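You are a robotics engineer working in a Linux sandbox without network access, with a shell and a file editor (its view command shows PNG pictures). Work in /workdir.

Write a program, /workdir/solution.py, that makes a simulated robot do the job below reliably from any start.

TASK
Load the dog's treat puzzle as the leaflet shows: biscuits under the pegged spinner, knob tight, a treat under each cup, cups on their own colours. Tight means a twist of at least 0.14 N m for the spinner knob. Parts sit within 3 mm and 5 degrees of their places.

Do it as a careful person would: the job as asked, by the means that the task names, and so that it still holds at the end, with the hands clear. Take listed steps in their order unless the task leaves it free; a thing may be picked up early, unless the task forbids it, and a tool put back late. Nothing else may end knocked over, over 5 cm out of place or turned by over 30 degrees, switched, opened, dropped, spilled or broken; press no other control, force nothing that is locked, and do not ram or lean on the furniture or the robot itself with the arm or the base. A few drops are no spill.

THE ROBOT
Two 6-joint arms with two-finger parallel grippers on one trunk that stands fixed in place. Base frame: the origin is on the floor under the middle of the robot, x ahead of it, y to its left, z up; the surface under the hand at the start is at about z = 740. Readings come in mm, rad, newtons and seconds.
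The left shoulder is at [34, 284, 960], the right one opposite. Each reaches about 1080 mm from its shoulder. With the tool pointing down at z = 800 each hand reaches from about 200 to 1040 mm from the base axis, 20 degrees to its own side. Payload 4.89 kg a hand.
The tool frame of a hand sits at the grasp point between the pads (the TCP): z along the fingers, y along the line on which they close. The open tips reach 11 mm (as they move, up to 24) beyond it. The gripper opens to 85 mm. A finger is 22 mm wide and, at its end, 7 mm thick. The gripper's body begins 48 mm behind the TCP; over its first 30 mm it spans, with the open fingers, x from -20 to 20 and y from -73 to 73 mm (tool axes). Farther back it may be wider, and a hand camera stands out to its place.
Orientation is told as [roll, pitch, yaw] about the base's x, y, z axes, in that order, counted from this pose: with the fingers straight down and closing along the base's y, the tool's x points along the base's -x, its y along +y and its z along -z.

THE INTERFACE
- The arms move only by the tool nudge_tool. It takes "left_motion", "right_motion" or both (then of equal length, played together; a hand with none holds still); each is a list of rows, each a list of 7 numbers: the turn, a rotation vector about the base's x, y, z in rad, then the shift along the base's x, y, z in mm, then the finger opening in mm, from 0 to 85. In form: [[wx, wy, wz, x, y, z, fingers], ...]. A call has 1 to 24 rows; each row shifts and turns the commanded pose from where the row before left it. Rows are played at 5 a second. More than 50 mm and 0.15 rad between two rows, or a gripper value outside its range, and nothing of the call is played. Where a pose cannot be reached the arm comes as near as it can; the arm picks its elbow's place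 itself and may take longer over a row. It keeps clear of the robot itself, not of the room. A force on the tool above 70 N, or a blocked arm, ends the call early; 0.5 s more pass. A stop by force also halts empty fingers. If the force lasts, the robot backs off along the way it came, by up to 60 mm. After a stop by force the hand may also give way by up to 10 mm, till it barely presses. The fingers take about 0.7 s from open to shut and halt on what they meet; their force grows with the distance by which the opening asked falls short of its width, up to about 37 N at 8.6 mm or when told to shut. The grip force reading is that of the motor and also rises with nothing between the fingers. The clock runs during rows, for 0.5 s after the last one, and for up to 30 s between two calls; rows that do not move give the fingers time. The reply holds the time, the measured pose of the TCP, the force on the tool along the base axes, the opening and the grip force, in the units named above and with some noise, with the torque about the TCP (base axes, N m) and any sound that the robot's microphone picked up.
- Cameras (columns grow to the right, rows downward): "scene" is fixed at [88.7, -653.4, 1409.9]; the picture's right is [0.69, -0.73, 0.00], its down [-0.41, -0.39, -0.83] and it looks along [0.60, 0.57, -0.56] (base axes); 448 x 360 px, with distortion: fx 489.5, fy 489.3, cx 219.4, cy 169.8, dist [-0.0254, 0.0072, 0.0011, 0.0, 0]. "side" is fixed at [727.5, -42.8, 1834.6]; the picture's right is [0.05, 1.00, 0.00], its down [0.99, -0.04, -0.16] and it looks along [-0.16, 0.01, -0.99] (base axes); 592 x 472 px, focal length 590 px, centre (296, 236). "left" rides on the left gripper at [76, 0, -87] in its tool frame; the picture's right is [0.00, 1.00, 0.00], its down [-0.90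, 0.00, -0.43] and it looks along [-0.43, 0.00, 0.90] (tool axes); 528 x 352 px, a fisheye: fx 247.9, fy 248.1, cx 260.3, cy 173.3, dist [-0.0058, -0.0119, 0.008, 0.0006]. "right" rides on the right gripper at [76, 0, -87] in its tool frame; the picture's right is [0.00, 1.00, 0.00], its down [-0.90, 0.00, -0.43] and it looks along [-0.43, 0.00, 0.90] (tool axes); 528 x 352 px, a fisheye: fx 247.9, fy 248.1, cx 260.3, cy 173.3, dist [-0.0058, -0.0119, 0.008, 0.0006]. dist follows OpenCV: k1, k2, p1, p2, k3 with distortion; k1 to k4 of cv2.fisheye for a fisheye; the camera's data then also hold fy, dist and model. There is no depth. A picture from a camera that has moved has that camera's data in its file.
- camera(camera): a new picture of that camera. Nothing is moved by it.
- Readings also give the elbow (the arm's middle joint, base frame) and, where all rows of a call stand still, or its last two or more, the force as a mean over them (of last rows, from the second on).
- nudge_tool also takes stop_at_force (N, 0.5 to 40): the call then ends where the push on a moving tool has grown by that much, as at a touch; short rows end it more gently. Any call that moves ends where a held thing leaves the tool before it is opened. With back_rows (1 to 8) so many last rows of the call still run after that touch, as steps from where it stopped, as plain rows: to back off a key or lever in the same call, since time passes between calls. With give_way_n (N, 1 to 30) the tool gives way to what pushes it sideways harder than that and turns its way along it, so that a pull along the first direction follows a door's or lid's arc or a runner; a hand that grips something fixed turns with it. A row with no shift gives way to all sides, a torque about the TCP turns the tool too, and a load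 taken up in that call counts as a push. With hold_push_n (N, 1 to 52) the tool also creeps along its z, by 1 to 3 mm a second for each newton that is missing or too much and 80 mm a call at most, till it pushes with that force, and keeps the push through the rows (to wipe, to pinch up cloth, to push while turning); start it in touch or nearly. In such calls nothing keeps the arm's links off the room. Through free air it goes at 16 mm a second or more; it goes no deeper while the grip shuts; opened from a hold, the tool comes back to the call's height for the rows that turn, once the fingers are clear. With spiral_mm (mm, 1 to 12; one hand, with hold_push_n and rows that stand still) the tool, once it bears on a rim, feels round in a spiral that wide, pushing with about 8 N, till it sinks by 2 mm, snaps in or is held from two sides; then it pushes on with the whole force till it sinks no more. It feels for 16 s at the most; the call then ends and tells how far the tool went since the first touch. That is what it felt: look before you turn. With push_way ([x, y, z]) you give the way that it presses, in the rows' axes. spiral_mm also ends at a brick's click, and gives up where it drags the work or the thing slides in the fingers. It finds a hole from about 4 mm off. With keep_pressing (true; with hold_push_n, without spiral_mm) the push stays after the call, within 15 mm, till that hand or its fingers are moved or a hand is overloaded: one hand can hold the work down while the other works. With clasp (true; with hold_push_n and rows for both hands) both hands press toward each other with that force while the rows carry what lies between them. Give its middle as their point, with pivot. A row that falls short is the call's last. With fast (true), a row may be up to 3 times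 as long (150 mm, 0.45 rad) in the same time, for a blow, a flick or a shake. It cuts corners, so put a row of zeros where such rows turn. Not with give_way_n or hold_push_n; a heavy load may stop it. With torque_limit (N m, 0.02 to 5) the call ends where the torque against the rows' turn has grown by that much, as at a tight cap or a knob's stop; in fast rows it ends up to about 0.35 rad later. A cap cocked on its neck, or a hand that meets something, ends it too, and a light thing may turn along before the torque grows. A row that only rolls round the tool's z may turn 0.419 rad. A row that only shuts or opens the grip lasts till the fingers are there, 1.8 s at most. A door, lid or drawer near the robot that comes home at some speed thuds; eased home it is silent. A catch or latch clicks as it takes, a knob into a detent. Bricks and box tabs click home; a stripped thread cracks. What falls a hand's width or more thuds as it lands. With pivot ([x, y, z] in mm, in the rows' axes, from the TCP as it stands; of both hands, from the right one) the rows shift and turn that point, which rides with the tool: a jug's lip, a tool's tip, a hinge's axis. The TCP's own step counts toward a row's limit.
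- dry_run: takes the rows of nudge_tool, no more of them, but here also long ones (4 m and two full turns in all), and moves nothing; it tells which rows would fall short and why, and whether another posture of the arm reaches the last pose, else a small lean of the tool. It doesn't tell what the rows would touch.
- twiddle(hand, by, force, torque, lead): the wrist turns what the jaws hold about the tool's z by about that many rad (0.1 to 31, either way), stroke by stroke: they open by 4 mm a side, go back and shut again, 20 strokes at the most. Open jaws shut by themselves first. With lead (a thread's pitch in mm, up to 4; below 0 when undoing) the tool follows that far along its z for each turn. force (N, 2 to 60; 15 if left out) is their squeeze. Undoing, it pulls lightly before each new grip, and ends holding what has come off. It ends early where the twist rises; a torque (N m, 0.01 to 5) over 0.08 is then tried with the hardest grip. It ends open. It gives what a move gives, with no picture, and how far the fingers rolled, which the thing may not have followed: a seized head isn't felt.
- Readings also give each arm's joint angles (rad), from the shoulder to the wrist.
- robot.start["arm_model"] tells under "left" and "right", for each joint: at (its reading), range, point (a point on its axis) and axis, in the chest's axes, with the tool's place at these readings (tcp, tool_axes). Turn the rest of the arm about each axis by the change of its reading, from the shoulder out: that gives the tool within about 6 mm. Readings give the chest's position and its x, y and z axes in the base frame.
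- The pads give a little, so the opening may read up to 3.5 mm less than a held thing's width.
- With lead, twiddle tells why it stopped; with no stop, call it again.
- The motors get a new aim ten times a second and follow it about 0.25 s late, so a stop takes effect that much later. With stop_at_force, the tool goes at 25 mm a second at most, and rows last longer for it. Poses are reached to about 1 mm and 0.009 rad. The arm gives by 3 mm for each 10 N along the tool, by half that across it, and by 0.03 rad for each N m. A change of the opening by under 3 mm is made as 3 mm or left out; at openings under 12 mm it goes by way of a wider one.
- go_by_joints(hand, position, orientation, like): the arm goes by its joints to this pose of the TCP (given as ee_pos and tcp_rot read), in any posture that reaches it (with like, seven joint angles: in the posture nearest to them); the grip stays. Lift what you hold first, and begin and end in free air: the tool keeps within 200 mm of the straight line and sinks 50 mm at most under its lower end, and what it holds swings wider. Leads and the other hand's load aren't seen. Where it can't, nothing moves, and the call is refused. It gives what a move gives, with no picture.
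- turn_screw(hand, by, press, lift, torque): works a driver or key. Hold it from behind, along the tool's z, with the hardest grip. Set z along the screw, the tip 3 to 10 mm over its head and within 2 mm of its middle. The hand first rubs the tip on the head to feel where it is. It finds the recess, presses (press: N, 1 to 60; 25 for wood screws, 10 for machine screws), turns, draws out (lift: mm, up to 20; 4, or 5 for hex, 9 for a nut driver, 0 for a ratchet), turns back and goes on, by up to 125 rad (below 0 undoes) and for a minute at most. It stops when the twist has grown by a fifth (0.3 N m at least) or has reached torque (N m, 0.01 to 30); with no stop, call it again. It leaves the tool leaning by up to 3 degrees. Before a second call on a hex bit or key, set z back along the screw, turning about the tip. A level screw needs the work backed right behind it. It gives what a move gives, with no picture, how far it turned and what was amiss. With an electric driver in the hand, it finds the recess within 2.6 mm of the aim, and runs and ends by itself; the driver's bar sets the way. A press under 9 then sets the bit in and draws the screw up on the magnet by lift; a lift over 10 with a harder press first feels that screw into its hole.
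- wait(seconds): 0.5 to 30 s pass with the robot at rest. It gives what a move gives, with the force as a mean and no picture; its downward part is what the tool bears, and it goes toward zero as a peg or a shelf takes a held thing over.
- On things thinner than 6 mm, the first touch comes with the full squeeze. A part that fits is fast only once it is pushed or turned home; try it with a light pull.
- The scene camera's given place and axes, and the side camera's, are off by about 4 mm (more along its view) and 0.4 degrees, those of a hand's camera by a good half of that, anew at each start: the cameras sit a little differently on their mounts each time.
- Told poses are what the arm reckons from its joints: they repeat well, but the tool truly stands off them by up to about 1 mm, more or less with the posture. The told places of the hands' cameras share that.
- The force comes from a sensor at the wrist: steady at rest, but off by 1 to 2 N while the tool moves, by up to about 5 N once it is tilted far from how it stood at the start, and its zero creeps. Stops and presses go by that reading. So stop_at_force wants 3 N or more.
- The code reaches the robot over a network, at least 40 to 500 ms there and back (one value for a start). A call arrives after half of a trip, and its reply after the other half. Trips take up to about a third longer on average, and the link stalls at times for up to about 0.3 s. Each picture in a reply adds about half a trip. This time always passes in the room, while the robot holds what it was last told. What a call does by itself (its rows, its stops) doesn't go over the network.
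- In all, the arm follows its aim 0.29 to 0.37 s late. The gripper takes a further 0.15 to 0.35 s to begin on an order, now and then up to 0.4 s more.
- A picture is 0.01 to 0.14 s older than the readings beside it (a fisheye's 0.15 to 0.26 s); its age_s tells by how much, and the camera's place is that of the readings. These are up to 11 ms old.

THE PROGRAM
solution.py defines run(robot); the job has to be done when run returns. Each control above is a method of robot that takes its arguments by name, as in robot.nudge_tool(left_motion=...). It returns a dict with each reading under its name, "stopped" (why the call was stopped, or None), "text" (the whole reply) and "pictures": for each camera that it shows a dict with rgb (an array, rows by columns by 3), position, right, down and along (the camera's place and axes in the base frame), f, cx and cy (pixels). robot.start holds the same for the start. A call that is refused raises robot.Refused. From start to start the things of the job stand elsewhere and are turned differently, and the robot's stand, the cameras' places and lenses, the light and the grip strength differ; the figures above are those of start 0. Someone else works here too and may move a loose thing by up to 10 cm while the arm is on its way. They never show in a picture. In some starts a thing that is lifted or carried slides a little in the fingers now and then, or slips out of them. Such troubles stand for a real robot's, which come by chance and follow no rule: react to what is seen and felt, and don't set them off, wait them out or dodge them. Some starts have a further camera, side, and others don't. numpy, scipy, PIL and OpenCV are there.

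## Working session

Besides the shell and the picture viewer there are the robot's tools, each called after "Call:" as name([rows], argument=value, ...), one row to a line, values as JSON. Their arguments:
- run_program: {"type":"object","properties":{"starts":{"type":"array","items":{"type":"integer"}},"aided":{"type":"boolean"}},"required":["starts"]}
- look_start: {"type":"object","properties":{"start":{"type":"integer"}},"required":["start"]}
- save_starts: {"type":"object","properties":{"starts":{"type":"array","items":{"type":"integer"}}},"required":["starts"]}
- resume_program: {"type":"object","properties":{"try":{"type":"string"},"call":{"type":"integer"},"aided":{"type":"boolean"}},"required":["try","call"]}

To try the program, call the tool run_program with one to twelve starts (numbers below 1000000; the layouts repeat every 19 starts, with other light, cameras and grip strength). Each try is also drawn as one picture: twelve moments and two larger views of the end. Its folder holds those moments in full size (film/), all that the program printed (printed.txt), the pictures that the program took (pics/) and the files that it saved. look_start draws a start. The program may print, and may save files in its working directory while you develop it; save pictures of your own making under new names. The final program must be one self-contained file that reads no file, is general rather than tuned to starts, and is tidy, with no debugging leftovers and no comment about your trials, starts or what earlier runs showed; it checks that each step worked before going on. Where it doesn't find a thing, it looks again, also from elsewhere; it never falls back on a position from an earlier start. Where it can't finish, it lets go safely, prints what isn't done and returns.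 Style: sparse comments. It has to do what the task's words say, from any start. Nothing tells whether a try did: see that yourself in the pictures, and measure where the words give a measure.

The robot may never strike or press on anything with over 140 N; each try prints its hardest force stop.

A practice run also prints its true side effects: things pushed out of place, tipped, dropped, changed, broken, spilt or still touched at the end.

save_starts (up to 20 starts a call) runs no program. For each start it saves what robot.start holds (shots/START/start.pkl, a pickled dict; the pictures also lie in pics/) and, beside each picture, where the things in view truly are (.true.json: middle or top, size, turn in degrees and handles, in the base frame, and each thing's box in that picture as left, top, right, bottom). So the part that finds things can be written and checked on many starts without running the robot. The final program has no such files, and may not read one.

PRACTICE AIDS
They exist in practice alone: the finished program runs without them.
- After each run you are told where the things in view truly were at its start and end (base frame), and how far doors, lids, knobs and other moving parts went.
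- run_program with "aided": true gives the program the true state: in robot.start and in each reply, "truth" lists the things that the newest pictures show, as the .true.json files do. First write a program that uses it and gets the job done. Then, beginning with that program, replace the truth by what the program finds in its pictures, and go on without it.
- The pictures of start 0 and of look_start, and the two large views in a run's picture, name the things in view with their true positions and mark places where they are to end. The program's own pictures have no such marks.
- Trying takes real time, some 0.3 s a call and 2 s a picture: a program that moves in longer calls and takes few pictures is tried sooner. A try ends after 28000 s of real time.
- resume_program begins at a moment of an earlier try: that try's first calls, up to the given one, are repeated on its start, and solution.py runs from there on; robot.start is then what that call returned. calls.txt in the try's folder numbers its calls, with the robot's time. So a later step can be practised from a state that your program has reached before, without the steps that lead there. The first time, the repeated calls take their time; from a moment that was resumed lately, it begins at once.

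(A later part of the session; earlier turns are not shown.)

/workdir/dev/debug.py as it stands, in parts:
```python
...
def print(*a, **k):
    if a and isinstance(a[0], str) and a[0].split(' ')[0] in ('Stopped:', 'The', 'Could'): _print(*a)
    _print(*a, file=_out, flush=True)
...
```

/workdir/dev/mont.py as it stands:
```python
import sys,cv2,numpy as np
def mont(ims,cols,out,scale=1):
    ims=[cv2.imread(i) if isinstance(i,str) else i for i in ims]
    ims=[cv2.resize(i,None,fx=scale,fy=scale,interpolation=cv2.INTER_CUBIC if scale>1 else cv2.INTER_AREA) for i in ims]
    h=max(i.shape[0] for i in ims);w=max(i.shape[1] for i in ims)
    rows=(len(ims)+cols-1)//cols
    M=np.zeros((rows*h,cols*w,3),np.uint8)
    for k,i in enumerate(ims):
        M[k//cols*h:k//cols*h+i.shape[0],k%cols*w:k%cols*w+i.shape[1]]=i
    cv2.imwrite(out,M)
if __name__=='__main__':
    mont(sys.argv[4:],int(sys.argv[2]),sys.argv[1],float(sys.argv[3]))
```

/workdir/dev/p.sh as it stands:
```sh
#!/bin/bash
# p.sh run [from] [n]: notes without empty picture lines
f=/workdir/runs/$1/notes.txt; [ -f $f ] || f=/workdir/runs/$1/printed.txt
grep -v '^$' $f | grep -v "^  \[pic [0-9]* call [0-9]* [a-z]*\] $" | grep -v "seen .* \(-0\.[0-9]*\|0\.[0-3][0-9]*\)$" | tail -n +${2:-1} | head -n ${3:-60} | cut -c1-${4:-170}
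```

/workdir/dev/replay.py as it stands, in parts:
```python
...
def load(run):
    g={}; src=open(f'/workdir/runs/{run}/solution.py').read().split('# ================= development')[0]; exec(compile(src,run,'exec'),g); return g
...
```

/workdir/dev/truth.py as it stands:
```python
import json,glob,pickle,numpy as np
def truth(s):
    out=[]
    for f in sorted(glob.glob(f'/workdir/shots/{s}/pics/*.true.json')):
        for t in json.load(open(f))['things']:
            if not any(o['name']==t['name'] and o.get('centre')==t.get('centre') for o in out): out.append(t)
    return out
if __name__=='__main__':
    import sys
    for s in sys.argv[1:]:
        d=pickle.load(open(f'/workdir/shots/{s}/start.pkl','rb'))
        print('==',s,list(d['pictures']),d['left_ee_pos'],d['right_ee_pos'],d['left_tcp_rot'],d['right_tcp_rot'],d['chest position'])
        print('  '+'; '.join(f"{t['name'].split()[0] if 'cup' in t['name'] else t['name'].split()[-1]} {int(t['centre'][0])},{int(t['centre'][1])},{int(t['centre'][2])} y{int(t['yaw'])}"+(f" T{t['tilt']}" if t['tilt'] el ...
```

```bash
cd /workdir && for r in 019_start21 019_start25 019_start28 019_start37; do echo == $r; cut -c1-170 runs/$r/notes.txt; done
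```

```text
== 019_start21
biscuit [821. 324. 756.] left
  2.6 0.5 0.4/1.2 0.4/1.2 0.4/2.4 0.4/1.4 0.4/0.9 0.4/1.5 0.4/0.8 0.4/1.1 0.4/1.9
  2.6 0.9 0.0/2.6 0.0/2.7 0.4/1.0 0.0/2.3 0.0/3.1 0.0/3.0 0.4/1.1 0.0/2.1 0.0/2.4
  8 0.9 0.4/0.8 0.0/2.6 0.0/2.7 0.4/0.9 0.0/2.1 0.0/3.0 0.0/3.0 0.4/1.3 0.0/2.5
  2.6 1.15 0.0/2.8 0.0/2.8 0.0/3.4 0.0/3.3 0.0/3.3 0.0/2.9 0.0/2.9 0.0/2.9 0.0/3.5
  8 1.15 0.0/3.5 0.0/3.7 0.0/2.8 0.0/3.2 0.0/3.8 0.0/3.1 0.0/3.1 0.0/3.0 0.0/3.4
  8 1.4 0.0/3.0 0.0/3.3 0.0/2.6 0.0/2.9 0.0/3.2 0.0/3.2 0.0/2.4 0.0/3.1 0.0/3.1
  2.6 1.4 0.0/3.5 0.0/3.4 0.0/3.2 0.0/2.8 0.0/3.4 0.0/3.2 0.0/3.1 0.0/3.3 0.0/3.5
biscuit [580. 283. 756.] left
  2.6 0.5 0.0/0.1 0.0/0.0 0.0/0.0 0.0/0.1 0.0/0.1 0.0/0.0 0.0/0.0 0.0/0.0 0.0/0.2
  2.6 0.9 0.0/0.1 0.0/0.0 0.0/0.2 0.0/0.1 0.0/0.1 0.0/0.1 0.0/0.0 0.0/0.1 0.0/0.0
  8 0.9 0.0/0.1 0.0/0.1 0.0/0.2 0.0/0.1 0.0/0.1 0.0/0.1 0.0/0.0 0.0/0.1 0.0/0.0
  2.6 1.15 -1.4/0.0 -1.4/0.1 -1.4/0.0 -1.4/0.1 -1.4/0.1 -1.4/0.2 -1.4/0.2 -1.4/0.0 -1.4/0.0
  8 1.15 -1.4/0.1 -1.4/0.2 -1.4/0.0 -1.4/0.0 -1.4/0.0 -1.4/0.1 -1.4/0.2 -1.4/0.0 -1.4/0.0
  8 1.4 -1.4/0.0 -1.4/0.0 -1.4/0.0 -1.4/0.0 -1.4/0.0 -1.4/0.1 -1.4/0.1 -1.4/0.1 -1.4/0.1
  2.6 1.4 -1.4/0.0 -1.4/0.0 -1.4/0.1 -1.4/0.2 -1.4/0.0 -1.4/0.0 -1.4/0.0 -1.4/0.1 -1.4/0.0
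treat [820. 118. 756.] left
  2.6 0.5 -0.6/0.7 0.2/0.1 0.2/0.2 0.2/0.0 0.2/0.0 0.2/0.0 0.2/0.0 0.2/0.2 0.2/0.1
  2.6 0.9 -0.6/1.5 -0.6/0.5 0.2/0.0 -0.6/1.4 -0.6/0.8 -0.6/0.4 -0.6/1.8 -0.6/1.0 0.2/0.8
  8 0.9 -0.6/2.0 -0.6/0.9 0.2/0.6 -0.6/1.3 -0.6/0.5 0.2/0.2 -0.6/1.6 -0.6/0.7 -0.6/0.5
  2.6 1.15 -0.6/2.0 -0.6/1.1 -0.6/2.6 -0.6/0.9 -0.6/1.7 -0.6/0.3 -0.6/2.3 -0.6/1.0 -0.6/1.8
  8 1.15 -0.6/1.0 -0.6/2.1 -0.6/0.9 -0.6/1.9 -0.6/0.9 -0.6/2.5 -0.6/0.8 -0.6/1.8 -0.6/0.3
   call nudge_tool stopped in row 3 (left hand): the held thing left the tool; the commanded pose is now the measured one
  8 1.4 -0.6/2.4 -0.9/2.4 0.5/1.8 !! from 28.1 dt 1.8 True (-1.6/0.0) (-1.6/0.3) (-1.6/0.4)
treat [ 531. -230.  756.] right
  2.6 0.5 -0.6/1.4 -0.6/0.2 -0.6/0.0 -0.6/0.1 -0.6/0.1 -0.6/0.1 -0.6/0.1 -0.6/0.0 -0.6/0.0
  2.6 0.9 -0.9/1.8 -0.6/0.7 -0.6/0.5 -0.6/0.0 -0.6/0.1 -0.9/1.2 -0.6/0.8 -0.6/0.3 -0.6/0.0
  8 0.9 -0.6/0.1 -0.6/0.1 -0.6/0.0 -0.6/0.0 -0.6/0.1 -0.6/0.1 -0.6/0.0 -0.6/0.1 -0.6/0.1
  2.6 1.15 -0.9/1.6 -0.6/0.8 -0.9/1.4 -0.6/0.8 -0.6/0.5 -0.9/1.9 -0.6/0.9 -0.9/2.0 -0.6/1.0
  8 1.15 -0.6/0.5 -0.9/1.7 -0.6/1.0 -0.6/0.3 -0.9/2.4 -0.6/0.4 -0.6/0.0 -0.9/2.4 -0.6/0.8
  8 1.4 -0.9/2.0 -0.6/0.6 -0.9/2.4 -0.6/1.1 -0.9/2.3 -0.6/0.9 -0.9/2.2 -0.6/1.2 -0.9/2.9
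  2.6 1.4 -0.6/0.6 -0.9/2.1 -0.6/1.3 -0.9/2.2 -0.6/1.5 -0.9/2.0 -0.6/0.9 -0.9/1.8 -0.6/1.0
== 019_start25
biscuit [734. 442. 756.] left
  2.6 0.5 0.4/1.6 0.4/1.1 -0.3/2.0 0.4/0.9 0.4/0.3 -0.3/2.5 0.4/0.7 0.4/0.2 -0.3/2.0
  2.6 0.9 -0.3/3.6 0.4/1.6 -0.3/3.1 -0.3/3.1 0.4/1.2 -0.3/2.8 -0.3/3.7 0.4/1.0 -0.3/2.5
  8 0.9 -0.3/3.3 0.4/1.0 -0.3/2.0 -0.3/3.5 0.4/0.8 -0.3/2.7 -0.3/3.4 0.4/1.4 -0.3/3.1
  2.6 1.15 -0.3/3.5 -0.3/3.9 -0.3/3.5 -0.3/3.5 -0.3/3.6 -0.3/4.0 -0.3/3.3 -0.3/4.1 -0.3/3.9
  8 1.15 -0.3/3.9 -0.3/4.0 -0.3/3.5 -0.3/3.9 -0.3/3.9 -0.3/4.4 -0.3/3.2 -0.3/3.7 -0.3/3.6
  8 1.4 -0.3/3.9 -0.3/3.9 -0.3/4.0 -0.3/3.8 -0.3/3.6 -0.3/3.8 -0.3/4.2 -0.3/3.7 -0.3/4.0
  2.6 1.4 -0.3/3.8 -0.3/3.9 -0.3/3.9 -0.3/3.6 -0.3/4.0 -0.3/3.6 -0.3/3.8 -0.3/3.8 -0.3/3.9
biscuit [808. 253. 756.] left
  2.6 0.5 -0.6/0.1 -0.6/0.1 -0.6/0.2 -0.6/0.1 -0.6/0.1 -0.6/0.1 -0.6/0.0 -0.6/0.1 -0.6/0.1
  2.6 0.9 -0.6/0.0 -0.6/0.1 -0.6/0.1 -0.6/0.1 -0.6/0.0 -0.6/0.1 -0.6/0.1 -0.6/0.0 -0.6/0.1
  8 0.9 -0.6/0.0 -0.6/0.0 -0.6/0.0 -0.6/0.1 -0.6/0.0 -0.6/0.1 -0.6/0.0 -0.6/0.1 -0.6/0.1
  2.6 1.15 -1.2/0.0 -1.2/0.2 -1.2/0.0 -1.2/0.0 -1.2/0.1 -1.2/0.1 -1.2/0.3 -1.2/0.0 -1.2/0.1
  8 1.15 -1.2/0.1 -1.2/0.1 -1.2/0.0 -1.2/0.1 -1.2/0.0 -1.2/0.0 -1.2/0.1 -1.2/0.2 -1.2/0.0
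  8 1.4 -1.2/0.1 -1.2/0.0 -1.2/0.0 -1.2/0.0 -1.2/0.0 -1.2/0.0 -1.2/0.1 -1.2/0.1 -1.2/0.0
  2.6 1.4 -1.2/0.1 -1.2/0.2 -1.2/0.1 -1.2/0.0 -1.2/0.1 -1.2/0.1 -1.2/0.1 -1.2/0.0 -1.2/0.0
treat [ 867. -292.  756.] right
  2.6 0.5 -0.2/0.6 -0.2/0.8 -0.2/0.1 -0.2/0.1 -0.2/0.0 -0.5/1.7 -0.5/0.6 -0.2/0.2 -0.2/0.5
  2.6 0.9 -0.5/1.8 -0.5/1.0 -0.5/2.6 -0.5/1.4 -0.2/0.2 -0.5/2.8 -0.5/0.5 -0.2/0.4 -0.5/2.5
  8 0.9 -0.5/1.3 -0.2/0.4 -0.5/1.8 -0.5/1.2 -0.2/0.2 -0.5/1.9 -0.5/0.6 -0.2/0.8 -0.5/1.9
   call nudge_tool stopped in row 3 (right hand): the held thing left the tool; the commanded pose is now the measured one
  2.6 1.15 -0.5/1.0 -0.5/2.4 -0.5/0.8 -0.5/2.0 -1.1/0.4 !! from 22.4 dt 2.1 True (-1.1/0.0) (-1.1/0.2) (-1.1/0.1)
treat [658. -88. 756.] right
  2.6 0.5 -0.2/1.3 -0.2/0.6 -0.2/0.0 -0.2/0.1 -0.5/1.1 -0.5/1.0 -0.2/0.6 -0.2/0.3 -0.2/0.0
  2.6 0.9 -0.5/2.0 -0.5/0.4 -0.5/1.6 -0.5/1.3 -0.2/0.8 -0.5/1.9 -0.5/1.2 -0.2/0.5 -0.5/2.4
  8 0.9 -0.5/1.0 -0.2/0.4 -0.5/2.1 -0.5/0.9 -0.2/0.1 -0.5/1.8 -0.5/0.8 -0.2/0.4 -0.5/2.2
  2.6 1.15 -0.5/0.9 -0.5/1.9 -0.5/1.1 -0.5/2.3 -0.5/1.3 -0.5/2.8 -0.5/1.2 -0.5/2.7 -0.5/1.3
  8 1.15 -0.5/2.9 -0.5/0.4 -0.5/2.4 -0.5/1.4 -0.5/2.4 -0.5/0.9 -0.5/2.8 -0.5/0.7 -0.5/2.7
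   call nudge_tool stopped in row 3 (right hand): the held thing left the tool; the commanded pose is now the measured one
  8 1.4 -0.5/3.4 -1.1/0.1 !! from 28.2 dt 2.4 True (-1.1/0.1) (-1.1/0.0) (-1.1/0.1)
treat [ 805. -242.  756.] right
  2.6 0.5 -0.2/1.3 -0.2/0.2 -0.2/0.1 -0.2/0.0 -0.2/0.1 -0.2/0.0 -0.5/1.3 -0.5/1.0 -0.2/0.5
  2.6 0.9 -0.5/2.0 -0.5/1.0 -0.2/0.4 -0.5/2.3 -0.5/1.0 -0.2/0.8 -0.5/2.3 -0.5/1.0 -0.2/0.4
  8 0.9 -0.5/2.1 -0.5/1.1 -0.2/1.1 -0.5/1.7 -0.5/1.6 -0.2/0.5 -0.5/2.4 -0.5/1.1 -0.2/0.6
  2.6 1.15 -0.5/2.2 -0.5/0.8 -0.5/2.4 -0.5/1.1 -0.5/2.7 -0.5/1.5 -0.5/2.4 -0.5/1.1 -0.5/2.4
  8 1.15 -0.5/1.0 -0.5/2.4 -0.5/1.1 -0.5/2.6 -0.5/1.4 -0.5/2.2 -0.5/0.8 -0.5/2.3 -0.5/0.7
  8 1.4 -0.5/2.6 -0.5/3.0 -0.5/1.1 -0.5/2.2 -0.5/1.1 -0.5/2.3 -0.5/3.2 -0.5/1.4 -0.5/2.8
   call nudge_tool stopped in row 3 (right hand): the held thing left the tool; the commanded pose is now the measured one
  2.6 1.4 -0.8/0.1 !! from 23.0 dt 2.3 True (-0.8/0.4) (-0.8/0.1) (-0.8/0.3)
== 019_start28
biscuit [652. 182. 756.] left
  2.6 0.5 0.2/1.5 0.2/0.5 0.2/0.8 -0.1/2.4 0.2/1.3 0.2/0.6 -0.1/2.2 0.2/1.6 0.2/0.1
  2.6 0.9 -0.1/2.4 -0.1/3.4 0.2/1.2 -0.1/3.7 0.2/1.2 -0.1/2.4 0.2/1.0 -0.1/2.7 0.2/1.0
   call nudge_tool stopped in row 3 (left hand): the held thing left the tool; the commanded pose is now the measured one
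  8 0.9 -0.1/2.9 0.2/1.5 -0.1/3.1 -0.9/0.0 !! from 53.2 dt 2.0 True (-0.9/0.1) (-0.9/0.1) (-0.9/0.1)
treat [ 825. -240.  756.] right
  2.6 0.5 -0.3/1.1 0.0/0.5 0.0/0.1 0.0/0.5 0.0/0.0 0.0/0.1 0.0/0.1 0.0/0.1 0.0/0.0
  2.6 0.9 -0.3/2.1 -0.3/0.9 0.0/0.4 -0.3/2.4 -0.3/0.6 0.0/1.1 -0.3/2.4 -0.3/1.0 0.0/0.4
  8 0.9 -0.3/2.6 -0.3/1.4 0.0/0.6 -0.3/3.1 -0.3/1.6 0.0/0.5 -0.3/2.6 -0.3/1.2 0.0/0.9
  2.6 1.15 -0.3/2.4 -0.3/0.8 -0.3/2.9 -0.3/1.6 -0.3/3.0 -0.3/1.8 -0.3/2.9 -0.3/1.5 -0.3/3.5
  8 1.15 -0.3/1.2 -0.3/3.5 -0.3/1.4 -0.3/2.7 -0.3/1.5 -0.3/3.2 -0.3/1.2 -0.3/2.8 -0.3/1.4
   call nudge_tool stopped in row 3 (right hand): the held thing left the tool; the commanded pose is now the measured one
  8 1.4 -0.3/2.5 -0.3/4.1 -0.3/1.6 -0.3/3.2 -0.3/3.4 -0.8/2.5 !! from 28.1 dt 2.0 True (-0.8/2.4) (-0.8/1.9) (-0.8/2.1)
treat [ 854. -303.  756.] right
  2.6 0.5 0.0/0.2 0.0/0.2 0.0/0.1 0.0/0.1 0.0/0.2 -0.3/1.4 0.0/1.1 0.0/1.1 0.0/0.2
  2.6 0.9 -0.3/2.0 0.0/1.0 0.0/0.8 -0.3/2.6 -0.3/1.4 0.0/0.4 -0.3/2.2 -0.3/0.6 0.0/0.8
  8 0.9 -0.3/2.0 -0.3/1.3 0.0/0.8 -0.3/2.2 -0.3/1.3 0.0/0.2 -0.3/2.5 -0.3/1.1 0.0/0.5
  2.6 1.15 -0.3/2.6 -0.3/1.1 -0.3/2.4 -0.3/1.4 -0.3/2.6 -0.3/1.0 -0.3/3.1 -0.3/1.5 -0.3/2.7
  8 1.15 -0.3/1.2 -0.3/3.0 -0.3/1.4 -0.3/3.3 -0.3/1.5 -0.3/3.4 -0.3/1.2 -0.3/3.0 -0.3/1.2
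   call nudge_tool stopped in row 3 (right hand): the held thing left the tool; the commanded pose is now the measured one
  8 1.4 -0.3/2.8 -0.3/3.6 5.1/1.1 !! from 28.1 dt 2.1 True (-1.1/1.5) (-1.1/1.6) (-1.1/2.0)
treat [ 732. -165.  756.] right
  2.6 0.5 -0.3/0.0 -0.3/0.0 -0.3/0.0 -0.3/0.0 -0.3/0.1 -0.3/0.1 -0.3/0.1 -0.3/0.0 -0.3/0.1
  2.6 0.9 -0.8/1.6 -0.3/1.0 -0.3/0.4 -0.3/0.1 -0.3/0.5 -0.3/0.2 -0.3/0.1 -0.3/0.1 -0.8/2.4
  8 0.9 -0.3/0.9 -0.3/0.6 -0.3/0.8 -0.3/0.2 -0.3/0.1 -0.3/0.1 -0.3/0.0 -0.3/0.0 -0.3/0.1
  2.6 1.15 -0.8/2.4 -0.3/1.1 -0.3/0.9 -0.8/2.8 -0.3/0.8 -0.3/0.7 -0.8/2.0 -0.3/1.1 -0.3/0.6
  8 1.15 -0.8/2.2 -0.3/0.5 -0.3/0.8 -0.8/2.5 -0.3/1.0 -0.3/0.9 -0.8/2.7 -0.3/1.3 -0.3/0.7
  8 1.4 -0.8/2.6 -0.3/1.2 -0.8/3.1 -0.3/0.9 -0.8/3.2 -0.8/0.9 -0.8/3.1 -0.8/1.2 -0.8/3.2
  2.6 1.4 -0.8/1.6 -0.8/3.0 -0.8/1.8 -0.8/3.1 -0.8/1.1 -0.8/2.9 -0.8/1.4 -0.8/3.0 -0.8/1.7
== 019_start37
biscuit [756. 282. 756.] left
  2.6 0.5 0.3/1.4 0.3/0.9 -0.2/2.4 0.3/1.1 0.3/0.8 -0.2/2.7 0.3/1.0 0.3/0.1 -0.2/2.0
  2.6 0.9 -0.2/2.8 0.3/1.0 -0.2/2.6 -0.2/3.2 0.3/1.7 -0.2/2.6 -0.2/3.0 0.3/1.6 -0.2/2.9
  8 0.9 -0.2/3.3 0.3/0.9 -0.2/2.6 -0.2/3.8 0.3/1.2 -0.2/2.8 -0.2/2.8 0.3/1.4 -0.2/2.9
  2.6 1.15 -0.2/3.8 -0.2/3.5 -0.2/3.6 -0.2/3.4 -0.2/4.0 -0.2/3.3 -0.2/3.9 -0.2/3.9 -0.2/4.0
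  8 1.15 -0.2/3.5 -0.2/3.0 -0.2/3.2 -0.2/3.6 -0.2/3.9 -0.2/3.2 -0.2/3.8 -0.2/3.3 -0.2/3.8
  8 1.4 -0.2/3.7 -0.2/4.0 -0.2/3.5 -0.2/3.8 -0.2/3.8 -0.2/3.8 -0.2/3.3 -0.2/4.0 -0.2/3.4
  2.6 1.4 -0.2/3.8 -0.2/3.6 -0.2/4.0 -0.2/4.0 -0.2/3.5 -0.2/4.2 -0.2/4.4 -0.2/3.7 -0.2/4.3
```

```bash
cd /workdir && ls runs/019_start21 runs/019_start21/* | head -30; grep -h "squeeze" runs/018_*/notes.txt | awk '{print $2, ($3>30?"b":"t"), $4}' | sort | tr '\n' ';'; echo; for r in 21 25; do grep -m6 biscuit runs/018_start$r/notes.txt | cut -c1-300; done
```

```text
runs/019_start21/calls.txt
runs/019_start21/film.png
runs/019_start21/log.pkl
runs/019_start21/notes.txt
runs/019_start21/printed.txt
runs/019_start21/solution.py

runs/019_start21:
calls.txt
film
film.png
log.pkl
notes.txt
pics
printed.txt
solution.py

runs/019_start21/film:
00_0s.png
01_36s.png
02_72s.png
03_106s.png
04_149s.png
05_209s.png
06_293s.png
07_406s.png
08_561s.png
09_656s.png
10_766s.png
11_851s.png
0.9 b 0.0;0.9 b 0.0;0.9 b 0.0;0.9 b 0.0;0.9 b 0.0;0.9 b 0.0;0.9 b 0.0;0.9 b 0.1;0.9 b 0.1;0.9 b 0.2;0.9 b 0.2;0.9 b 0.2;0.9 b 0.9;0.9 b 0.9;0.9 b 1.0;0.9 b 1.2;0.9 b 1.2;0.9 b 1.3;0.9 b 1.3;0.9 b 1.4;0.9 b 1.4;0.9 b 1.8;0.9 b 1.8;0.9 b 1.8;0.9 b 1.8;0.9 b 1.8;0.9 b 1.9;0.9 b 1.9;0.9 b 2.0;0.9 b 2.0;0.9 b 2.1;0.9 b 2.1;0.9 b 2.3;0.9 b 2.4;0.9 b 2.5;0.9 b 2.7;0.9 t 0.1;0.9 t 0.5;0.9 t 0.5;0.9 t 0.7;0.9 t 0.7;0.9 t 0.8;0.9 t 0.8;0.9 t 1.0;0.9 t 1.1;0.9 t 1.2;0.9 t 1.2;0.9 t 1.3;0.9 t 1.3;0.9 t 1.3;0.9 t 1.3;0.9 t 1.4;0.9 t 1.7;0.9 t 1.7;0.9 t 1.7;0.9 t 1.8;0.9 t 1.9;0.9 t 1.9;0.9 t 1.9;0.9 t 2.0;0.9 t 2.0;0.9 t 2.1;0.9 t 2.2;0.9 t 2.2;0.9 t 2.2;0.9 t 2.2;0.9 t 2.6;0.9 t 2.7;1.4 b 0.0;1.4 b 0.0;1.4 b 0.0;1.4 b 0.0;1.4 b 0.0;1.4 b 0.1;1.4 b 0.1;1.4 b 0.1;1.4 b 0.1;1.4 b 0.1;1.4 b 0.1;1.4 b 0.1;1.4 b 0.2;1.4 b 0.2;1.4 b 1.2;1.4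 b 2.2;1.4 b 2.3;1.4 t 1.7;1.4 t 1.7;1.4 t 1.8;1.4 t 2.3;1.4 t 2.4;1.4 t 2.4;1.4 t 2.5;1.4 t 2.5;1.4 t 2.6;1.4 t 2.7;1.4 t 2.7;1.9 b 0.0;1.9 b 0.0;1.9 b 0.0;1.9 b 0.0;1.9 b 0.0;1.9 b 0.0;1.9 b 0.1;1.9 b 0.1;1.9 b 0.1;1.9 b 0.1;1.9 b 0.1;1.9 b 0.1;1.9 b 0.1;1.9 b 0.1;1.9 b 2.8;2.5 b 0.0;2.5 b 0.0;2.5 b 0.0;2.5 b 0.0;2.5 b 0.0;2.5 b 0.1;2.5 b 0.1;2.5 b 0.1;2.5 b 0.1;2.5 b 0.1;2.5 b 0.1;2.5 b 0.1;2.5 b 0.2;2.5 b 0.2;3.1 b 0.0;3.1 b 0.0;3.1 b 0.0;3.1 b 0.0;3.1 b 0.0;3.1 b 0.1;3.1 b 0.1;3.1 b 0.1;3.1 b 0.1;3.1 b 0.1;3.1 b 0.1;3.1 b 0.2;3.1 b 0.2;3.1 b 2.2;
  [pic 1 call 3 left] base [698, 93, 775] y90 t0; biscuit [821, 324, 756] y-133 t0; biscuit [580, 283, 756] y115 t0; spinner [728, 333, 755] y-91 t0; peg [798, -224, 772] y74 t0; treat [820, 118, 756] y29 t0; red [720, -180, 766] y-160 t0; treat [531, -230, 756] y171 t0; orange [701, -93, 766] y97 t
  seen biscuit [578.79 282.15 756.52] 1.0 0.81
  seen biscuit [820.86 322.97 755.3 ] 1.0 0.83
  seen biscuit [578.99 282.85 755.03] 1.0 0.86
  seen biscuit [688.84 -98.9  761.08] 0.24 0.74
move biscuit left 6.75 direct 45.7 True [ 0.    0.   23.32] [ 0.  0. -1.]
  [pic 1 call 3 left] base [789, 68, 775] y-90 t0; biscuit [734, 442, 756] y25 t0; biscuit [808, 253, 756] y-29 t0; spinner [900, 384, 755] y-136 t0; peg [750, -119, 772] y140 t0; treat [867, -292, 756] y135 t0; red [919, -248, 766] y-6 t0; treat [658, -88, 756] y114 t0; orange [804, -128, 766] y79 
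  seen biscuit [808.07 251.28 755.05] 1.0 0.89
  seen biscuit [733.97 441.15 754.09] 0.99 0.88
  seen biscuit [808.13 252.08 754.68] 1.0 0.85
move biscuit left 6.99 direct 45.7 True [ 0.    0.   23.32] [ 0.  0. -1.]
pregrasp biscuit 0.86 [-0.15  0.09 -0.  ] 0.37
```

```bash
cd /workdir && dev/p.sh 018_start25 14 40 200; echo; dev/p.sh 018_start21 14 30 200; grep -c "squeeze 0.9 4" runs/018_*/notes.txt
```

```text
  seen red [ 915.89 -248.77  764.35] 1.0 0.88
  seen biscuit [808.13 252.08 754.68] 1.0 0.85
move biscuit left 6.99 direct 45.7 True [ 0.    0.   23.32] [ 0.  0. -1.]
pregrasp biscuit 0.86 [-0.15  0.09 -0.  ] 0.37
squeeze 0.9 45.4 2.3
grip biscuit 45.4 [-0.17 -0.05  0.08] 2.3
  [pic 18 call 51 left] biscuit [729, 120, 814] y179 t0
hold biscuit 0.95 [-0.45 -0.17 -0.02] [ 0.01 -0.01 -0.  ] 2.3
wide biscuit 0.96 [-0.05 -0.12 -0.57] [ 0.08 -2.96 -0.03]
base 0.9 [0.17 0.43 0.04] 0.13
ease biscuit [-0.01  0.07  0.28] [-0.6 -0.2  0.2] 2.0
  [pic 19 call 57 left] biscuit [791, 165, 766] y179 t0
base 0.91 [-0.22 -0.4   0.05] -0.1
seated biscuit 0.98 [1.46 0.79 0.42] [-0.05 -0.27 -0.98]
off biscuit [1.44 0.8 ] -0.95 0.0
  seen biscuit [733.62 440.68 755.17] 1.0 0.82
move biscuit left 6.98 direct 45.7 True [ 0.    0.   23.32] [ 0.  0. -1.]
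pregrasp biscuit 0.89 [-0.08 -0.01  0.  ] -0.04
squeeze 0.9 46.1 1.3
grip biscuit 46.1 [-0.05 -0.07 -0.12] 1.3
  [pic 24 call 72 left] biscuit [728, 8, 814] y0 t0
hold biscuit 0.94 [-0.3  -0.13 -0.12] [ 0.01  0.02 -0.03] 1.2
wide biscuit 0.94 [-0.21 -0.16 -0.23] [-0.02  2.2  -0.07]
base 0.92 [ 0.02 -0.23  0.24] 0.09
ease biscuit [-0.46 -0.02  1.12] [-0.2  0.1  0.2] 1.2
  [pic 25 call 79 left] biscuit [790, 53, 766] y-2 t0
base 0.89 [ 0.25  0.08 -0.35] -0.12
seated biscuit 0.98 [ 1.13  1.3  -0.45] [-0.08 -0.13 -1.55]
off biscuit [1.08 1.33] -1.5 0.0
  seen spinner [899.9  383.05 755.29] 1.0 0.91
move spinner left 2.32 direct 36 True [ 0.    0.   18.12] [ 0.  0. -1.]
pregrasp spinner 0.95 [0.15 0.28 0.  ] -0.09
grip spinner 35.8 [-0.01  0.09 -0.31] 23.3
  [pic 30 call 93 left] spinner [730, 64, 813] y90 t0
hold spinner 0.88 [-0.27 -0.46 -0.13] [ 0.01  0.   -0.06] 23.7
wide spinner 0.88 [-0.26 -0.45 -0.26] [-0.01 -0.11 -0.08]
base 0.93 [-0.33  0.34  0.14] -0.06
ease spinner [ 0.18 -0.29 13.32] [-0.3 -0.3 -1.2] 23.1
  [pic 31 call 99 left] spinner [729, 63, 814] y89 t0
hold spinner 0.89 [-0.33  0.47 -0.29] [-0.    0.05  0.09] 23.7

  seen red [ 719.56 -181.05  765.57] 1.0 0.92
  seen biscuit [578.99 282.85 755.03] 1.0 0.86
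  seen biscuit [688.84 -98.9  761.08] 0.24 0.74
move biscuit left 6.75 direct 45.7 True [ 0.    0.   23.32] [ 0.  0. -1.]
pregrasp biscuit 0.95 [ 0.19 -0.01  0.  ] -0.24
squeeze 0.9 45.7 2.4
grip biscuit 45.7 [0.08 0.   0.18] 2.4
  [pic 18 call 50 left] biscuit [636, -48, 814] y-1 t0
hold biscuit 0.94 [-0.76 -0.09 -0.01] [-0.06 -0.02  0.07] 1.3
wide biscuit 0.93 [-0.43 -0.08 -0.51] [-0.1  -1.99  0.26]
base 0.9 [-0.23 -0.2   0.08] 0.06
ease biscuit [ 0.22 -0.41  0.  ] [-0.5  0.1 -0.1] 1.7
  [pic 19 call 57 left] biscuit [700, -3, 766] y0 t0
base 0.88 [ 0.4  -0.32 -0.49] -0.11
seated biscuit 0.97 [-2.34  0.26  0.07] [0.01 0.15 0.3 ]
off biscuit [-2.33  0.26] 0.36 0.0
drag touch 0.22 [ 0.2 -0.6  0.8]
  [pic 21 call 66 left] biscuit [697, -2, 766] y0 t0
base 0.9 [-0.01  0.24  0.33] 0.06
seated biscuit 0.98 [ 0.1  -0.31  0.82] [0.17 0.07 0.39]
off biscuit [ 0.12 -0.31] 0.34 0.0
  seen biscuit [820.8  323.9  755.16] 1.0 0.87
move biscuit left 7.84 direct 45.7 True [ 0.    7.5  23.32] [ 0.  0. -1.]
pregrasp biscuit 0.94 [ 0.02 -0.29  0.  ] 0.21
squeeze 0.9 46.1 1.0
   call nudge_tool stopped in row 3 (left hand): the held thing left the tool; the commanded pose is now the measured one
squeeze 1.4 45.7 1.2
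squeeze 1.9 45.4 2.8
grip biscuit 45.4 [-0.21  0.06 -0.32] 2.8
  [pic 26 call 86 left] biscuit [638, 64, 814] y180 t0
runs/018_start19/notes.txt:2
runs/018_start20/notes.txt:2
runs/018_start21/notes.txt:2
runs/018_start22/notes.txt:2
runs/018_start24/notes.txt:2
runs/018_start25/notes.txt:2
runs/018_start27/notes.txt:1
runs/018_start28/notes.txt:12
runs/018_start29/notes.txt:2
runs/018_start34/notes.txt:2
runs/018_start35/notes.txt:3
runs/018_start37/notes.txt:4
```

```bash
cd /workdir && cat runs/019_start21/printed.txt | head; grep -n "squeeze\|^move\|stopped" runs/018_start21/notes.txt | head -20; python - <<'E'
import pickle
st,log=pickle.load(open('/workdir/runs/019_start21/log.pkl','rb'))
for t in st['truth']:
    if 'biscuit' in t['name']: print({k:v for k,v in t.items() if k!='box'})
for i,(n,kw,r) in enumerate(log):
    if 'truth' in r and i%60==0: print(i,[(t['centre'],t['yaw']) for t in r['truth'] if 'biscuit' in t['name']])
E
```

```text
calls 504 pics 0
34:move biscuit left 6.75 direct 45.7 True [ 0.    0.   23.32] [ 0.  0. -1.]
37:squeeze 0.9 45.7 2.4
58:move biscuit left 7.84 direct 45.7 True [ 0.    7.5  23.32] [ 0.  0. -1.]
61:squeeze 0.9 46.1 1.0
62:   call nudge_tool stopped in row 3 (left hand): the held thing left the tool; the commanded pose is now the measured one
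63:squeeze 1.4 45.7 1.2
64:squeeze 1.9 45.4 2.8
85:move spinner left 2.55 direct 36 True [ 0.    0.   18.12] [ 0.  0. -1.]
103:move knob right 1.53 direct 29.8 True [ 0.    0.   18.73] [ 0.  0. -1.]
125:move peg right 1.63 direct 16 True [ 0.    0.   29.55] [ 0.  0. -1.]
146:move treat left 3.48 direct 20 False [ 0.    0.   24.32] [ 0.  0. -1.]
149:squeeze 0.9 20.2 1.2
150:squeeze 1.4 19.4 2.4
165:move treat left 3.9 direct 20 True [ 0.    0.   24.32] [ 0.  0. -1.]
168:squeeze 0.9 19.4 1.7
183:move treat left 5.06 direct 20 True [ 0.    0.   24.32] [ 0.  0. -1.]
186:squeeze 0.9 19.1 1.2
187:squeeze 1.4 19.1 2.3
202:move blue right 2.86 direct 41.4 True [ 0.    0.   21.95] [ 0.  0. -1.]
221:move orange left 1.62 direct 41.4 True [ 0.    0.   21.95] [ 0.  0. -1.]
{'name': 'bone biscuit', 'centre': [821.0, 324.0, 756.0], 'size': [46.0, 20.0, 16.0], 'yaw': -133.0, 'tilt': 0, 'foot_top_z': [748.0, 764.0]}
{'name': 'bone biscuit', 'centre': [580.0, 283.0, 756.0], 'size': [46.0, 20.0, 16.0], 'yaw': 115.0, 'tilt': 0, 'foot_top_z': [748.0, 764.0]}
0 [([821.0, 324.0, 756.0], -133.0), ([580.0, 283.0, 756.0], 115.0)]
60 [([821.0, 324.0, 756.0], -133.0), ([580.0, 283.0, 756.0], 115.0)]
120 [([821.0, 325.0, 756.0], -133.0), ([580.0, 283.0, 756.0], 115.0)]
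180 [([821.0, 325.0, 756.0], -133.0), ([641.0, 361.0, 756.0], 110.0)]
240 [([821.0, 325.0, 756.0], -133.0), ([641.0, 361.0, 756.0], 110.0)]
300 [([821.0, 325.0, 756.0], -133.0), ([641.0, 361.0, 756.0], 110.0)]
360 [([821.0, 325.0, 756.0], -133.0), ([641.0, 361.0, 756.0], 110.0)]
420 [([821.0, 325.0, 756.0], -133.0), ([641.0, 361.0, 756.0], 110.0)]
480 [([821.0, 325.0, 756.0], -133.0), ([641.0, 361.0, 756.0], 110.0)]
```

View /workdir/runs/019_start21/film.png

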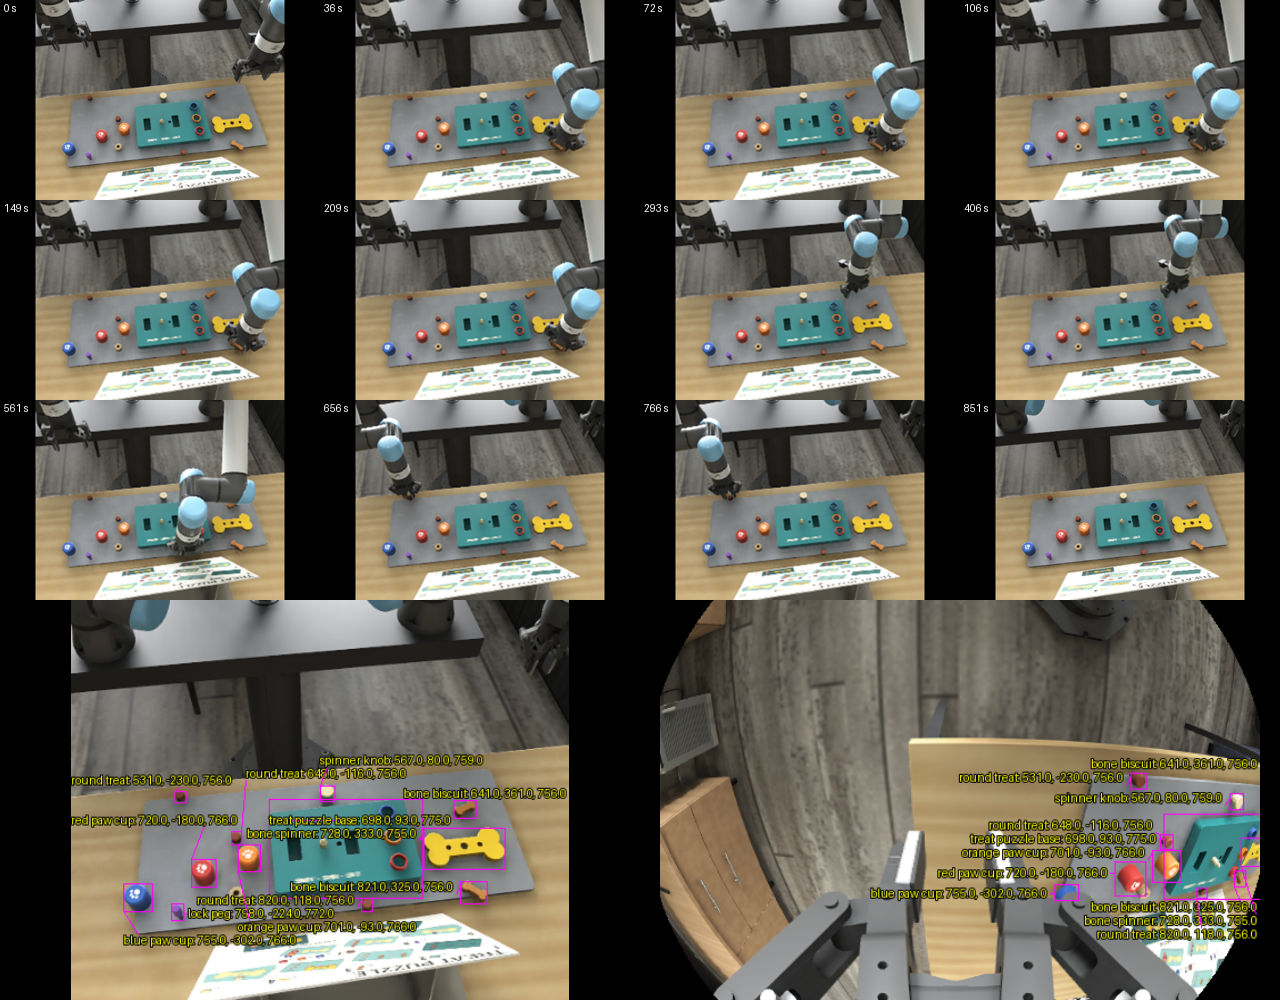

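```bash
cd /workdir && for k in biscuit spinner knob peg treat blue orange red; do echo -n "seated $k: "; grep -h "^seated $k" runs/018_*/notes.txt | awk '{print $3}' | sort -n | tr '\n' ' ' | cut -c1-200; echo; done;  for k in biscuit spinner knob peg treat blue orange red; do echo -n "hold $k: "; grep -h "^hold $k" runs/018_*/notes.txt | awk '{print $3}' | sort -n | tr '\n' ' ' | cut -c1-120; echo; done; for k in biscuit spinner knob peg treat blue orange red; do echo -n "pregrasp $k: "; grep -h "^pregrasp $k" runs/018_*/notes.txt | awk '{print $3}' | sort -n | tr '\n' ' ' | cut -c1-120; echo; done; cat dev/t27.py dev/runv.py
```

```text
seated biscuit: 0.0 0.0 0.0 0.0 0.0 0.0 0.0 0.0 0.0 0.0 0.0 0.0 0.0 0.75 0.8 0.84 0.84 0.86 0.9 0.9 0.91 0.93 0.93 0.93 0.94 0.95 0.95 0.95 0.96 0.96 0.96 0.97 0.97 0.97 0.97 0.97 0.97 0.97 0.98 0.98 0.98 0.98 0.98 0

seated spinner: 0.0 0.76 0.81 0.82 0.82 0.84 0.85 0.85 0.85 0.86 0.86 0.87 0.87 0.87 0.88 0.88 0.88 0.88 0.88 0.88 0.89 0.89 0.89 0.89 0.89 0.89 0.89 0.89 0.9 0.9 0.9 0.9 0.9 0.91 0.91 0.91 0.92 0.92 0.93 0.93 0.94 

seated knob: 0.08 0.34 0.4 0.52 0.56 0.62 0.63 0.64 0.64 0.67 0.67 0.68 0.68 0.71 0.72 0.72 0.76 0.78 0.81 0.83 0.87 

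seated peg: 0.64 0.67 0.74 0.74 0.75 0.76 0.76 0.76 0.77 0.77 0.79 0.79 0.8 0.8 0.82 0.83 0.84 0.86 

seated treat: 0.0 0.0 0.0 0.07 0.74 0.83 0.85 0.86 0.87 0.88 0.88 0.88 0.88 0.88 0.89 0.89 0.89 0.89 0.89 0.9 0.91 0.91 0.92 0.92 0.93 0.93 0.94 0.94 0.94 0.95 0.95 

seated blue: 0.0 0.58 0.77 0.78 0.79 0.79 0.8 0.81 0.82 0.82 0.83 0.84 0.85 0.86 0.87 0.88 0.89 0.9 0.9 

seated orange: 0.73 0.75 0.76 0.79 0.79 0.8 0.8 0.8 0.82 0.83 0.84 0.84 0.84 0.84 0.87 0.87 0.91 0.95 

seated red: 0.71 0.73 0.78 0.79 0.81 0.81 0.82 0.83 0.84 0.85 0.85 0.86 0.87 0.88 0.88 0.88 0.9 0.95 

hold biscuit: 0.76 0.86 0.87 0.88 0.89 0.89 0.91 0.92 0.93 0.93 0.94 0.94 0.94 0.94 0.94 0.95 0.95 0.95 0.95 0.95 0.96 0.97 0.97 

hold spinner: 0.24 0.84 0.88 0.88 0.89 0.89 0.92 0.92 0.92 0.92 0.92 0.92 0.92 0.94 

hold knob: 0.7 0.71 0.72 0.76 0.77 0.78 0.83 0.87 0.89 0.91 0.91 0.93 0.94 

hold peg: 0.51 0.56 0.63 0.65 0.72 0.73 0.85 0.86 0.88 0.91 

hold treat: 0.47 0.49 0.5 0.6 0.69 0.72 0.8 0.85 0.86 0.88 0.89 0.89 0.89 0.9 0.91 0.91 0.91 0.92 0.93 0.93 0.93 0.94 0.94 0.94 0.94

hold blue: 0.0 0.87 0.91 0.92 0.92 0.93 0.93 0.93 0.94 0.97 

hold orange: 0.48 0.77 0.77 0.81 0.83 0.87 0.91 0.95 0.97 

hold red: 0.62 0.71 0.77 0.81 0.82 0.84 0.94 0.94 0.94 0.95 

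pregrasp biscuit: 0.51 0.53 0.54 0.56 0.57 0.59 0.59 0.6 0.6 0.65 0.65 0.68 0.8 0.81 0.86 0.87 0.88 0.88 0.89 0.89 0.9 0.9 0.9 0.91 0.91 0

pregrasp spinner: 0.92 0.92 0.92 0.93 0.93 0.93 0.94 0.94 0.95 0.95 0.96 

pregrasp knob: 0.0 0.71 0.77 0.86 0.88 0.88 0.89 0.9 0.91 0.91 0.92 0.93 0.93 

pregrasp peg: 0.84 0.85 0.9 0.92 0.93 0.93 0.95 0.96 0.97 

pregrasp treat: 0.68 0.74 0.8 0.81 0.82 0.83 0.84 0.86 0.87 0.88 0.9 0.9 0.91 0.92 0.92 0.93 0.93 0.93 0.94 0.95 0.96 0.96 0.96 0.96 0.9

pregrasp blue: 0.74 0.77 0.82 0.85 0.88 0.91 0.92 0.92 0.93 0.94 

pregrasp orange: 0.69 0.71 0.8 0.83 0.86 0.91 0.92 0.92 0.92 

pregrasp red: 0.71 0.78 0.81 0.88 0.9 0.93 0.93 0.93 0.94 

from runv import *
import sys
sc,out,cams=shots('018_start24')
S=[s for s in out if 145<=s.i<=152]
b=[t for t in S[0].truth if 'base' in t['name']][0]
sc.refit_base([s.v for s in S[:2]])
T=sc.base@shift(POST,0,26)
ims=[draw(s.v,[(SHAPES['knob'],T)],k=5,crop=160) for s in S]
def lk(v):
    c=v.project([T[:3,3]])[0].astype(int); r=32
    rgb=v.rgb[c[1]-r:c[1]+r,c[0]-r:c[0]+r]*v.camera.gain
    print(rgb[32,32],chroma(rgb[32,32]),rgb[32,4],chroma(rgb[32,4]))
    return cv2.resize(np.uint8(255*likeness(rgb,'knob')),None,fx=5,fy=5,interpolation=0)[...,None].repeat(3,2)
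cv2.imwrite('/workdir/v/a.png',np.vstack([np.hstack(ims),np.hstack([lk(s.v) for s in S])]))
"""Views of a logged run, calibrated with the current parts."""
from off import *
class Shot: pass
def shots(run,calib=True):
    st,log=pickle.load(open(f'/workdir/runs/{run}/log.pkl','rb')); cams={h:Camera() for h in HANDS}; rd=st; out=[]; tops={}
    for i,(n,kw,o) in enumerate(log):
        if n!='camera':
            rd=o
            if 'stop_at_force' in kw:
                h='left' if 'left_motion' in kw else 'right'
                tops.setdefault(h,o[h+'_ee_pos'][2]-tip_reach(0)+0.2)
            continue
        s=Shot(); h=s.hand=kw['camera']; s.i=i+1; s.truth=o.get('truth',[]); s.w=float(rd[h+'_grip_width']); s.g=rd[h+'_grasp_force']
        s.T=pose(rd[h+'_ee_pos'],Rotation.from_euler('xyz',rd[h+'_tcp_rot']).as_rotvec())@DOWN
        s.pic=o['pictures'][h]; out.append(s)
    def mk(s): s.v=View(dict(s.pic,rgb=cv2.imdecode(s.pic['rgb'],1)),cams[s.hand],s.T,s.w)
    for s in out[:14]: mk(s)
    sc=Scene(); sv=[s.v for s in out[:6]]; sc.find_fixtures(sv); sc.refine_fixtures(sv,sc.base[2,3]); sc.cal={}
    for h,k in (('right',6),('left',10)):
        B,q=fit(sc.base_shape,raised(sc.base,tops[h]),[s.v for s in out[k:k+4]],FLAT,(10,6,3,2,1.5,1.5),calibrate=True); sc.base=B; sc.cal[h]=(B,q)
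    near=[s.v for s in out[6:14]]; sc.refine_fixtures(sv+near,sc.base[2,3]); sc.lay_out_slots(near)
    for s in out[14:]: mk(s)
    return sc,out,cams
```

```bash
cd /workdir && grep -B2 -A1 -E "^hold (treat|peg|orange) 0\.[45]" runs/018_*/notes.txt | grep -E "pic|hold|wide" | cut -c1-200; cat dev/off.py
```

```text
runs/018_start22/notes.txt-  [pic 44 call 146 left] peg [780, -32, 830] y104 t0
runs/018_start22/notes.txt:hold peg 0.56 [ 0.46 -0.58 -0.03] [ 0.06  0.01 -0.02] 23.2
runs/018_start22/notes.txt-wide peg 0.58 [ 1.44 -0.49 -1.75] [ 0.18 -0.92 -0.45]
runs/018_start25/notes.txt-  [pic 77 call 272 right] treat [760, 40, 815] y74 t0
runs/018_start25/notes.txt:hold treat 0.49 [-0.74  0.09 -0.01] [-0. -0.  0.] 1.2
runs/018_start25/notes.txt-wide treat 0.88 [-2.78  0.18  4.61] [-0.01 -8.84 -0.02]
runs/018_start25/notes.txt-  [pic 85 call 296 right] treat [761, 40, 815] y67 t0
runs/018_start25/notes.txt:hold treat 0.47 [-1.68 -0.09 -0.01] [ 0. -0. -0.] 2.1
runs/018_start25/notes.txt-wide treat 0.9 [-3.36  0.05  3.69] [ -0.01 -10.22   0.02]
runs/018_start25/notes.txt-  [pic 93 call 322 right] treat [761, 40, 815] y92 t0
runs/018_start25/notes.txt:hold treat 0.5 [-0.39 -0.24  0.01] [ 0.01 -0.   -0.  ] 2.3
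runs/018_start25/notes.txt-wide treat 0.94 [-2.95 -0.4   5.27] [-0.   -5.1   0.05]
runs/018_start29/notes.txt-  [pic 74 call 266 right] orange [792, -20, 839] y-90 t1
runs/018_start29/notes.txt:hold orange 0.48 [0.06 0.19 0.25] [-0.09 -1.27 -0.01] 17.4
runs/018_start29/notes.txt-wide orange 0.51 [-0.56  0.04  0.81] [ 0.01 -1.28  0.05]
runs/018_start34/notes.txt-  [pic 51 call 166 right] peg [779, 63, 831] y24 t1
runs/018_start34/notes.txt:hold peg 0.51 [-0.55  0.37 -0.04] [ 0.    0.03 -0.  ] 18.1
runs/018_start34/notes.txt-wide peg 0.52 [-0.05  0.37 -0.82] [ 0.06  0.14 -0.1 ]
import os
for f in sorted(os.listdir('/workdir/dev/parts')): exec(compile(open(f'/workdir/dev/parts/{f}').read(),f,'exec'))
import pickle,glob,time
from truth import truth
from mont import mont
np.set_printoptions(precision=2,suppress=True,linewidth=200)
def tp(t): return pose(t['centre'],(0,0,np.radians(t['yaw'])))
def kindof(t): return t['name'].split()[0] if 'cup' in t['name'] else t['name'].split()[-1]
def loadset(s):
    log,_=pickle.load(open(f'/workdir/dev/data/{s}.pkl','rb')); cams={h:Camera() for h in HANDS}
    for e in log:
        p=dict(e['pic']); p['rgb']=cv2.imdecode(p['rgb'],1); e['v']=View(p,cams[e['hand']],e['T'],e['w'])
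    return log,cams
SETS=sorted(int(f.split('/')[-1][:-4]) for f in glob.glob('/workdir/dev/data/*.pkl'))
def draw(v,items=(),k=2,crop=None):
    im=cv2.resize(np.clip(v.rgb[:,:,::-1],0,255).astype(np.uint8),None,fx=k,fy=k,interpolation=cv2.INTER_CUBIC)
    c,_=cv2.findContours(cv2.resize(v.blind,None,fx=k,fy=k,interpolation=0),cv2.RETR_LIST,cv2.CHAIN_APPROX_NONE); cv2.drawContours(im,c,-1,(0,255,0),1)
    for sh,T in items:
        P=outline(sh,inv(T)[:3]@np.r_[v.eye,1])[0]
        for p in v.project(apply(T,P)): cv2.circle(im,tuple(np.round(p*k+(k-1)/2).astype(int).tolist()),0,(255,255,255),-1)
    if crop:
        p=(v.project([items[0][1][:3,3]])[0]*k).astype(int); im=np.pad(im,((crop,crop),(crop,crop),(0,0)))[max(p[1],0):max(p[1],0)+2*crop,max(p[0],0):max(p[0],0)+2*crop]
    return im
def prep(s):
    log,cams=loadset(s); tr=truth(s); b=[t for t in tr if 'base' in t['name']][0]; B=raised0(tp(b),776); sv=[e['v'] for e in log if e['tag']=='survey']
    G=apply(B,np.vstack([walk(oblong(140+d,88+d,-28),8)[0] for d in (20,35)]))
    for h in HANDS:
        px=np.vstack([v.sample(v.project(G)[None])[0][v.shows(v.project(G))] for v in sv if v.camera is cams[h]]); px=px[norm(chroma(px))<.07]; cams[h].gain[:]=1/np.median(px/px.mean(1,keepdims=True),0)
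        cams[h].B=fit(base_shape(CUPS),B,[e['v'] for e in log if e['tag']=='calib' and e['hand']==h],FLAT,(10,6,3,2,1.5,1.5),calibrate=True)[0]
    for e in log:
        p=dict(e['pic']); p['rgb']=cv2.imdecode(p['rgb'],1); e['v']=View(p,cams[e['hand']],e['T'],e['w'])
    return log,cams,tr
def raised0(T,z): return shift(z=z-T[2,3])@T
def crop(v,P,r=30,k=4,img=None):
    c=v.project([P])[0].astype(int); im=np.pad((np.clip(v.rgb,0,255) if img is None else np.dstack([img*255]*3))[:,:,::-1].astype(np.uint8),((r,r),(r,r),(0,0)))[c[1]:c[1]+2*r,c[0]:c[0]+2*r]
    return cv2.resize(im,None,fx=k,fy=k,interpolation=cv2.INTER_CUBIC)
```

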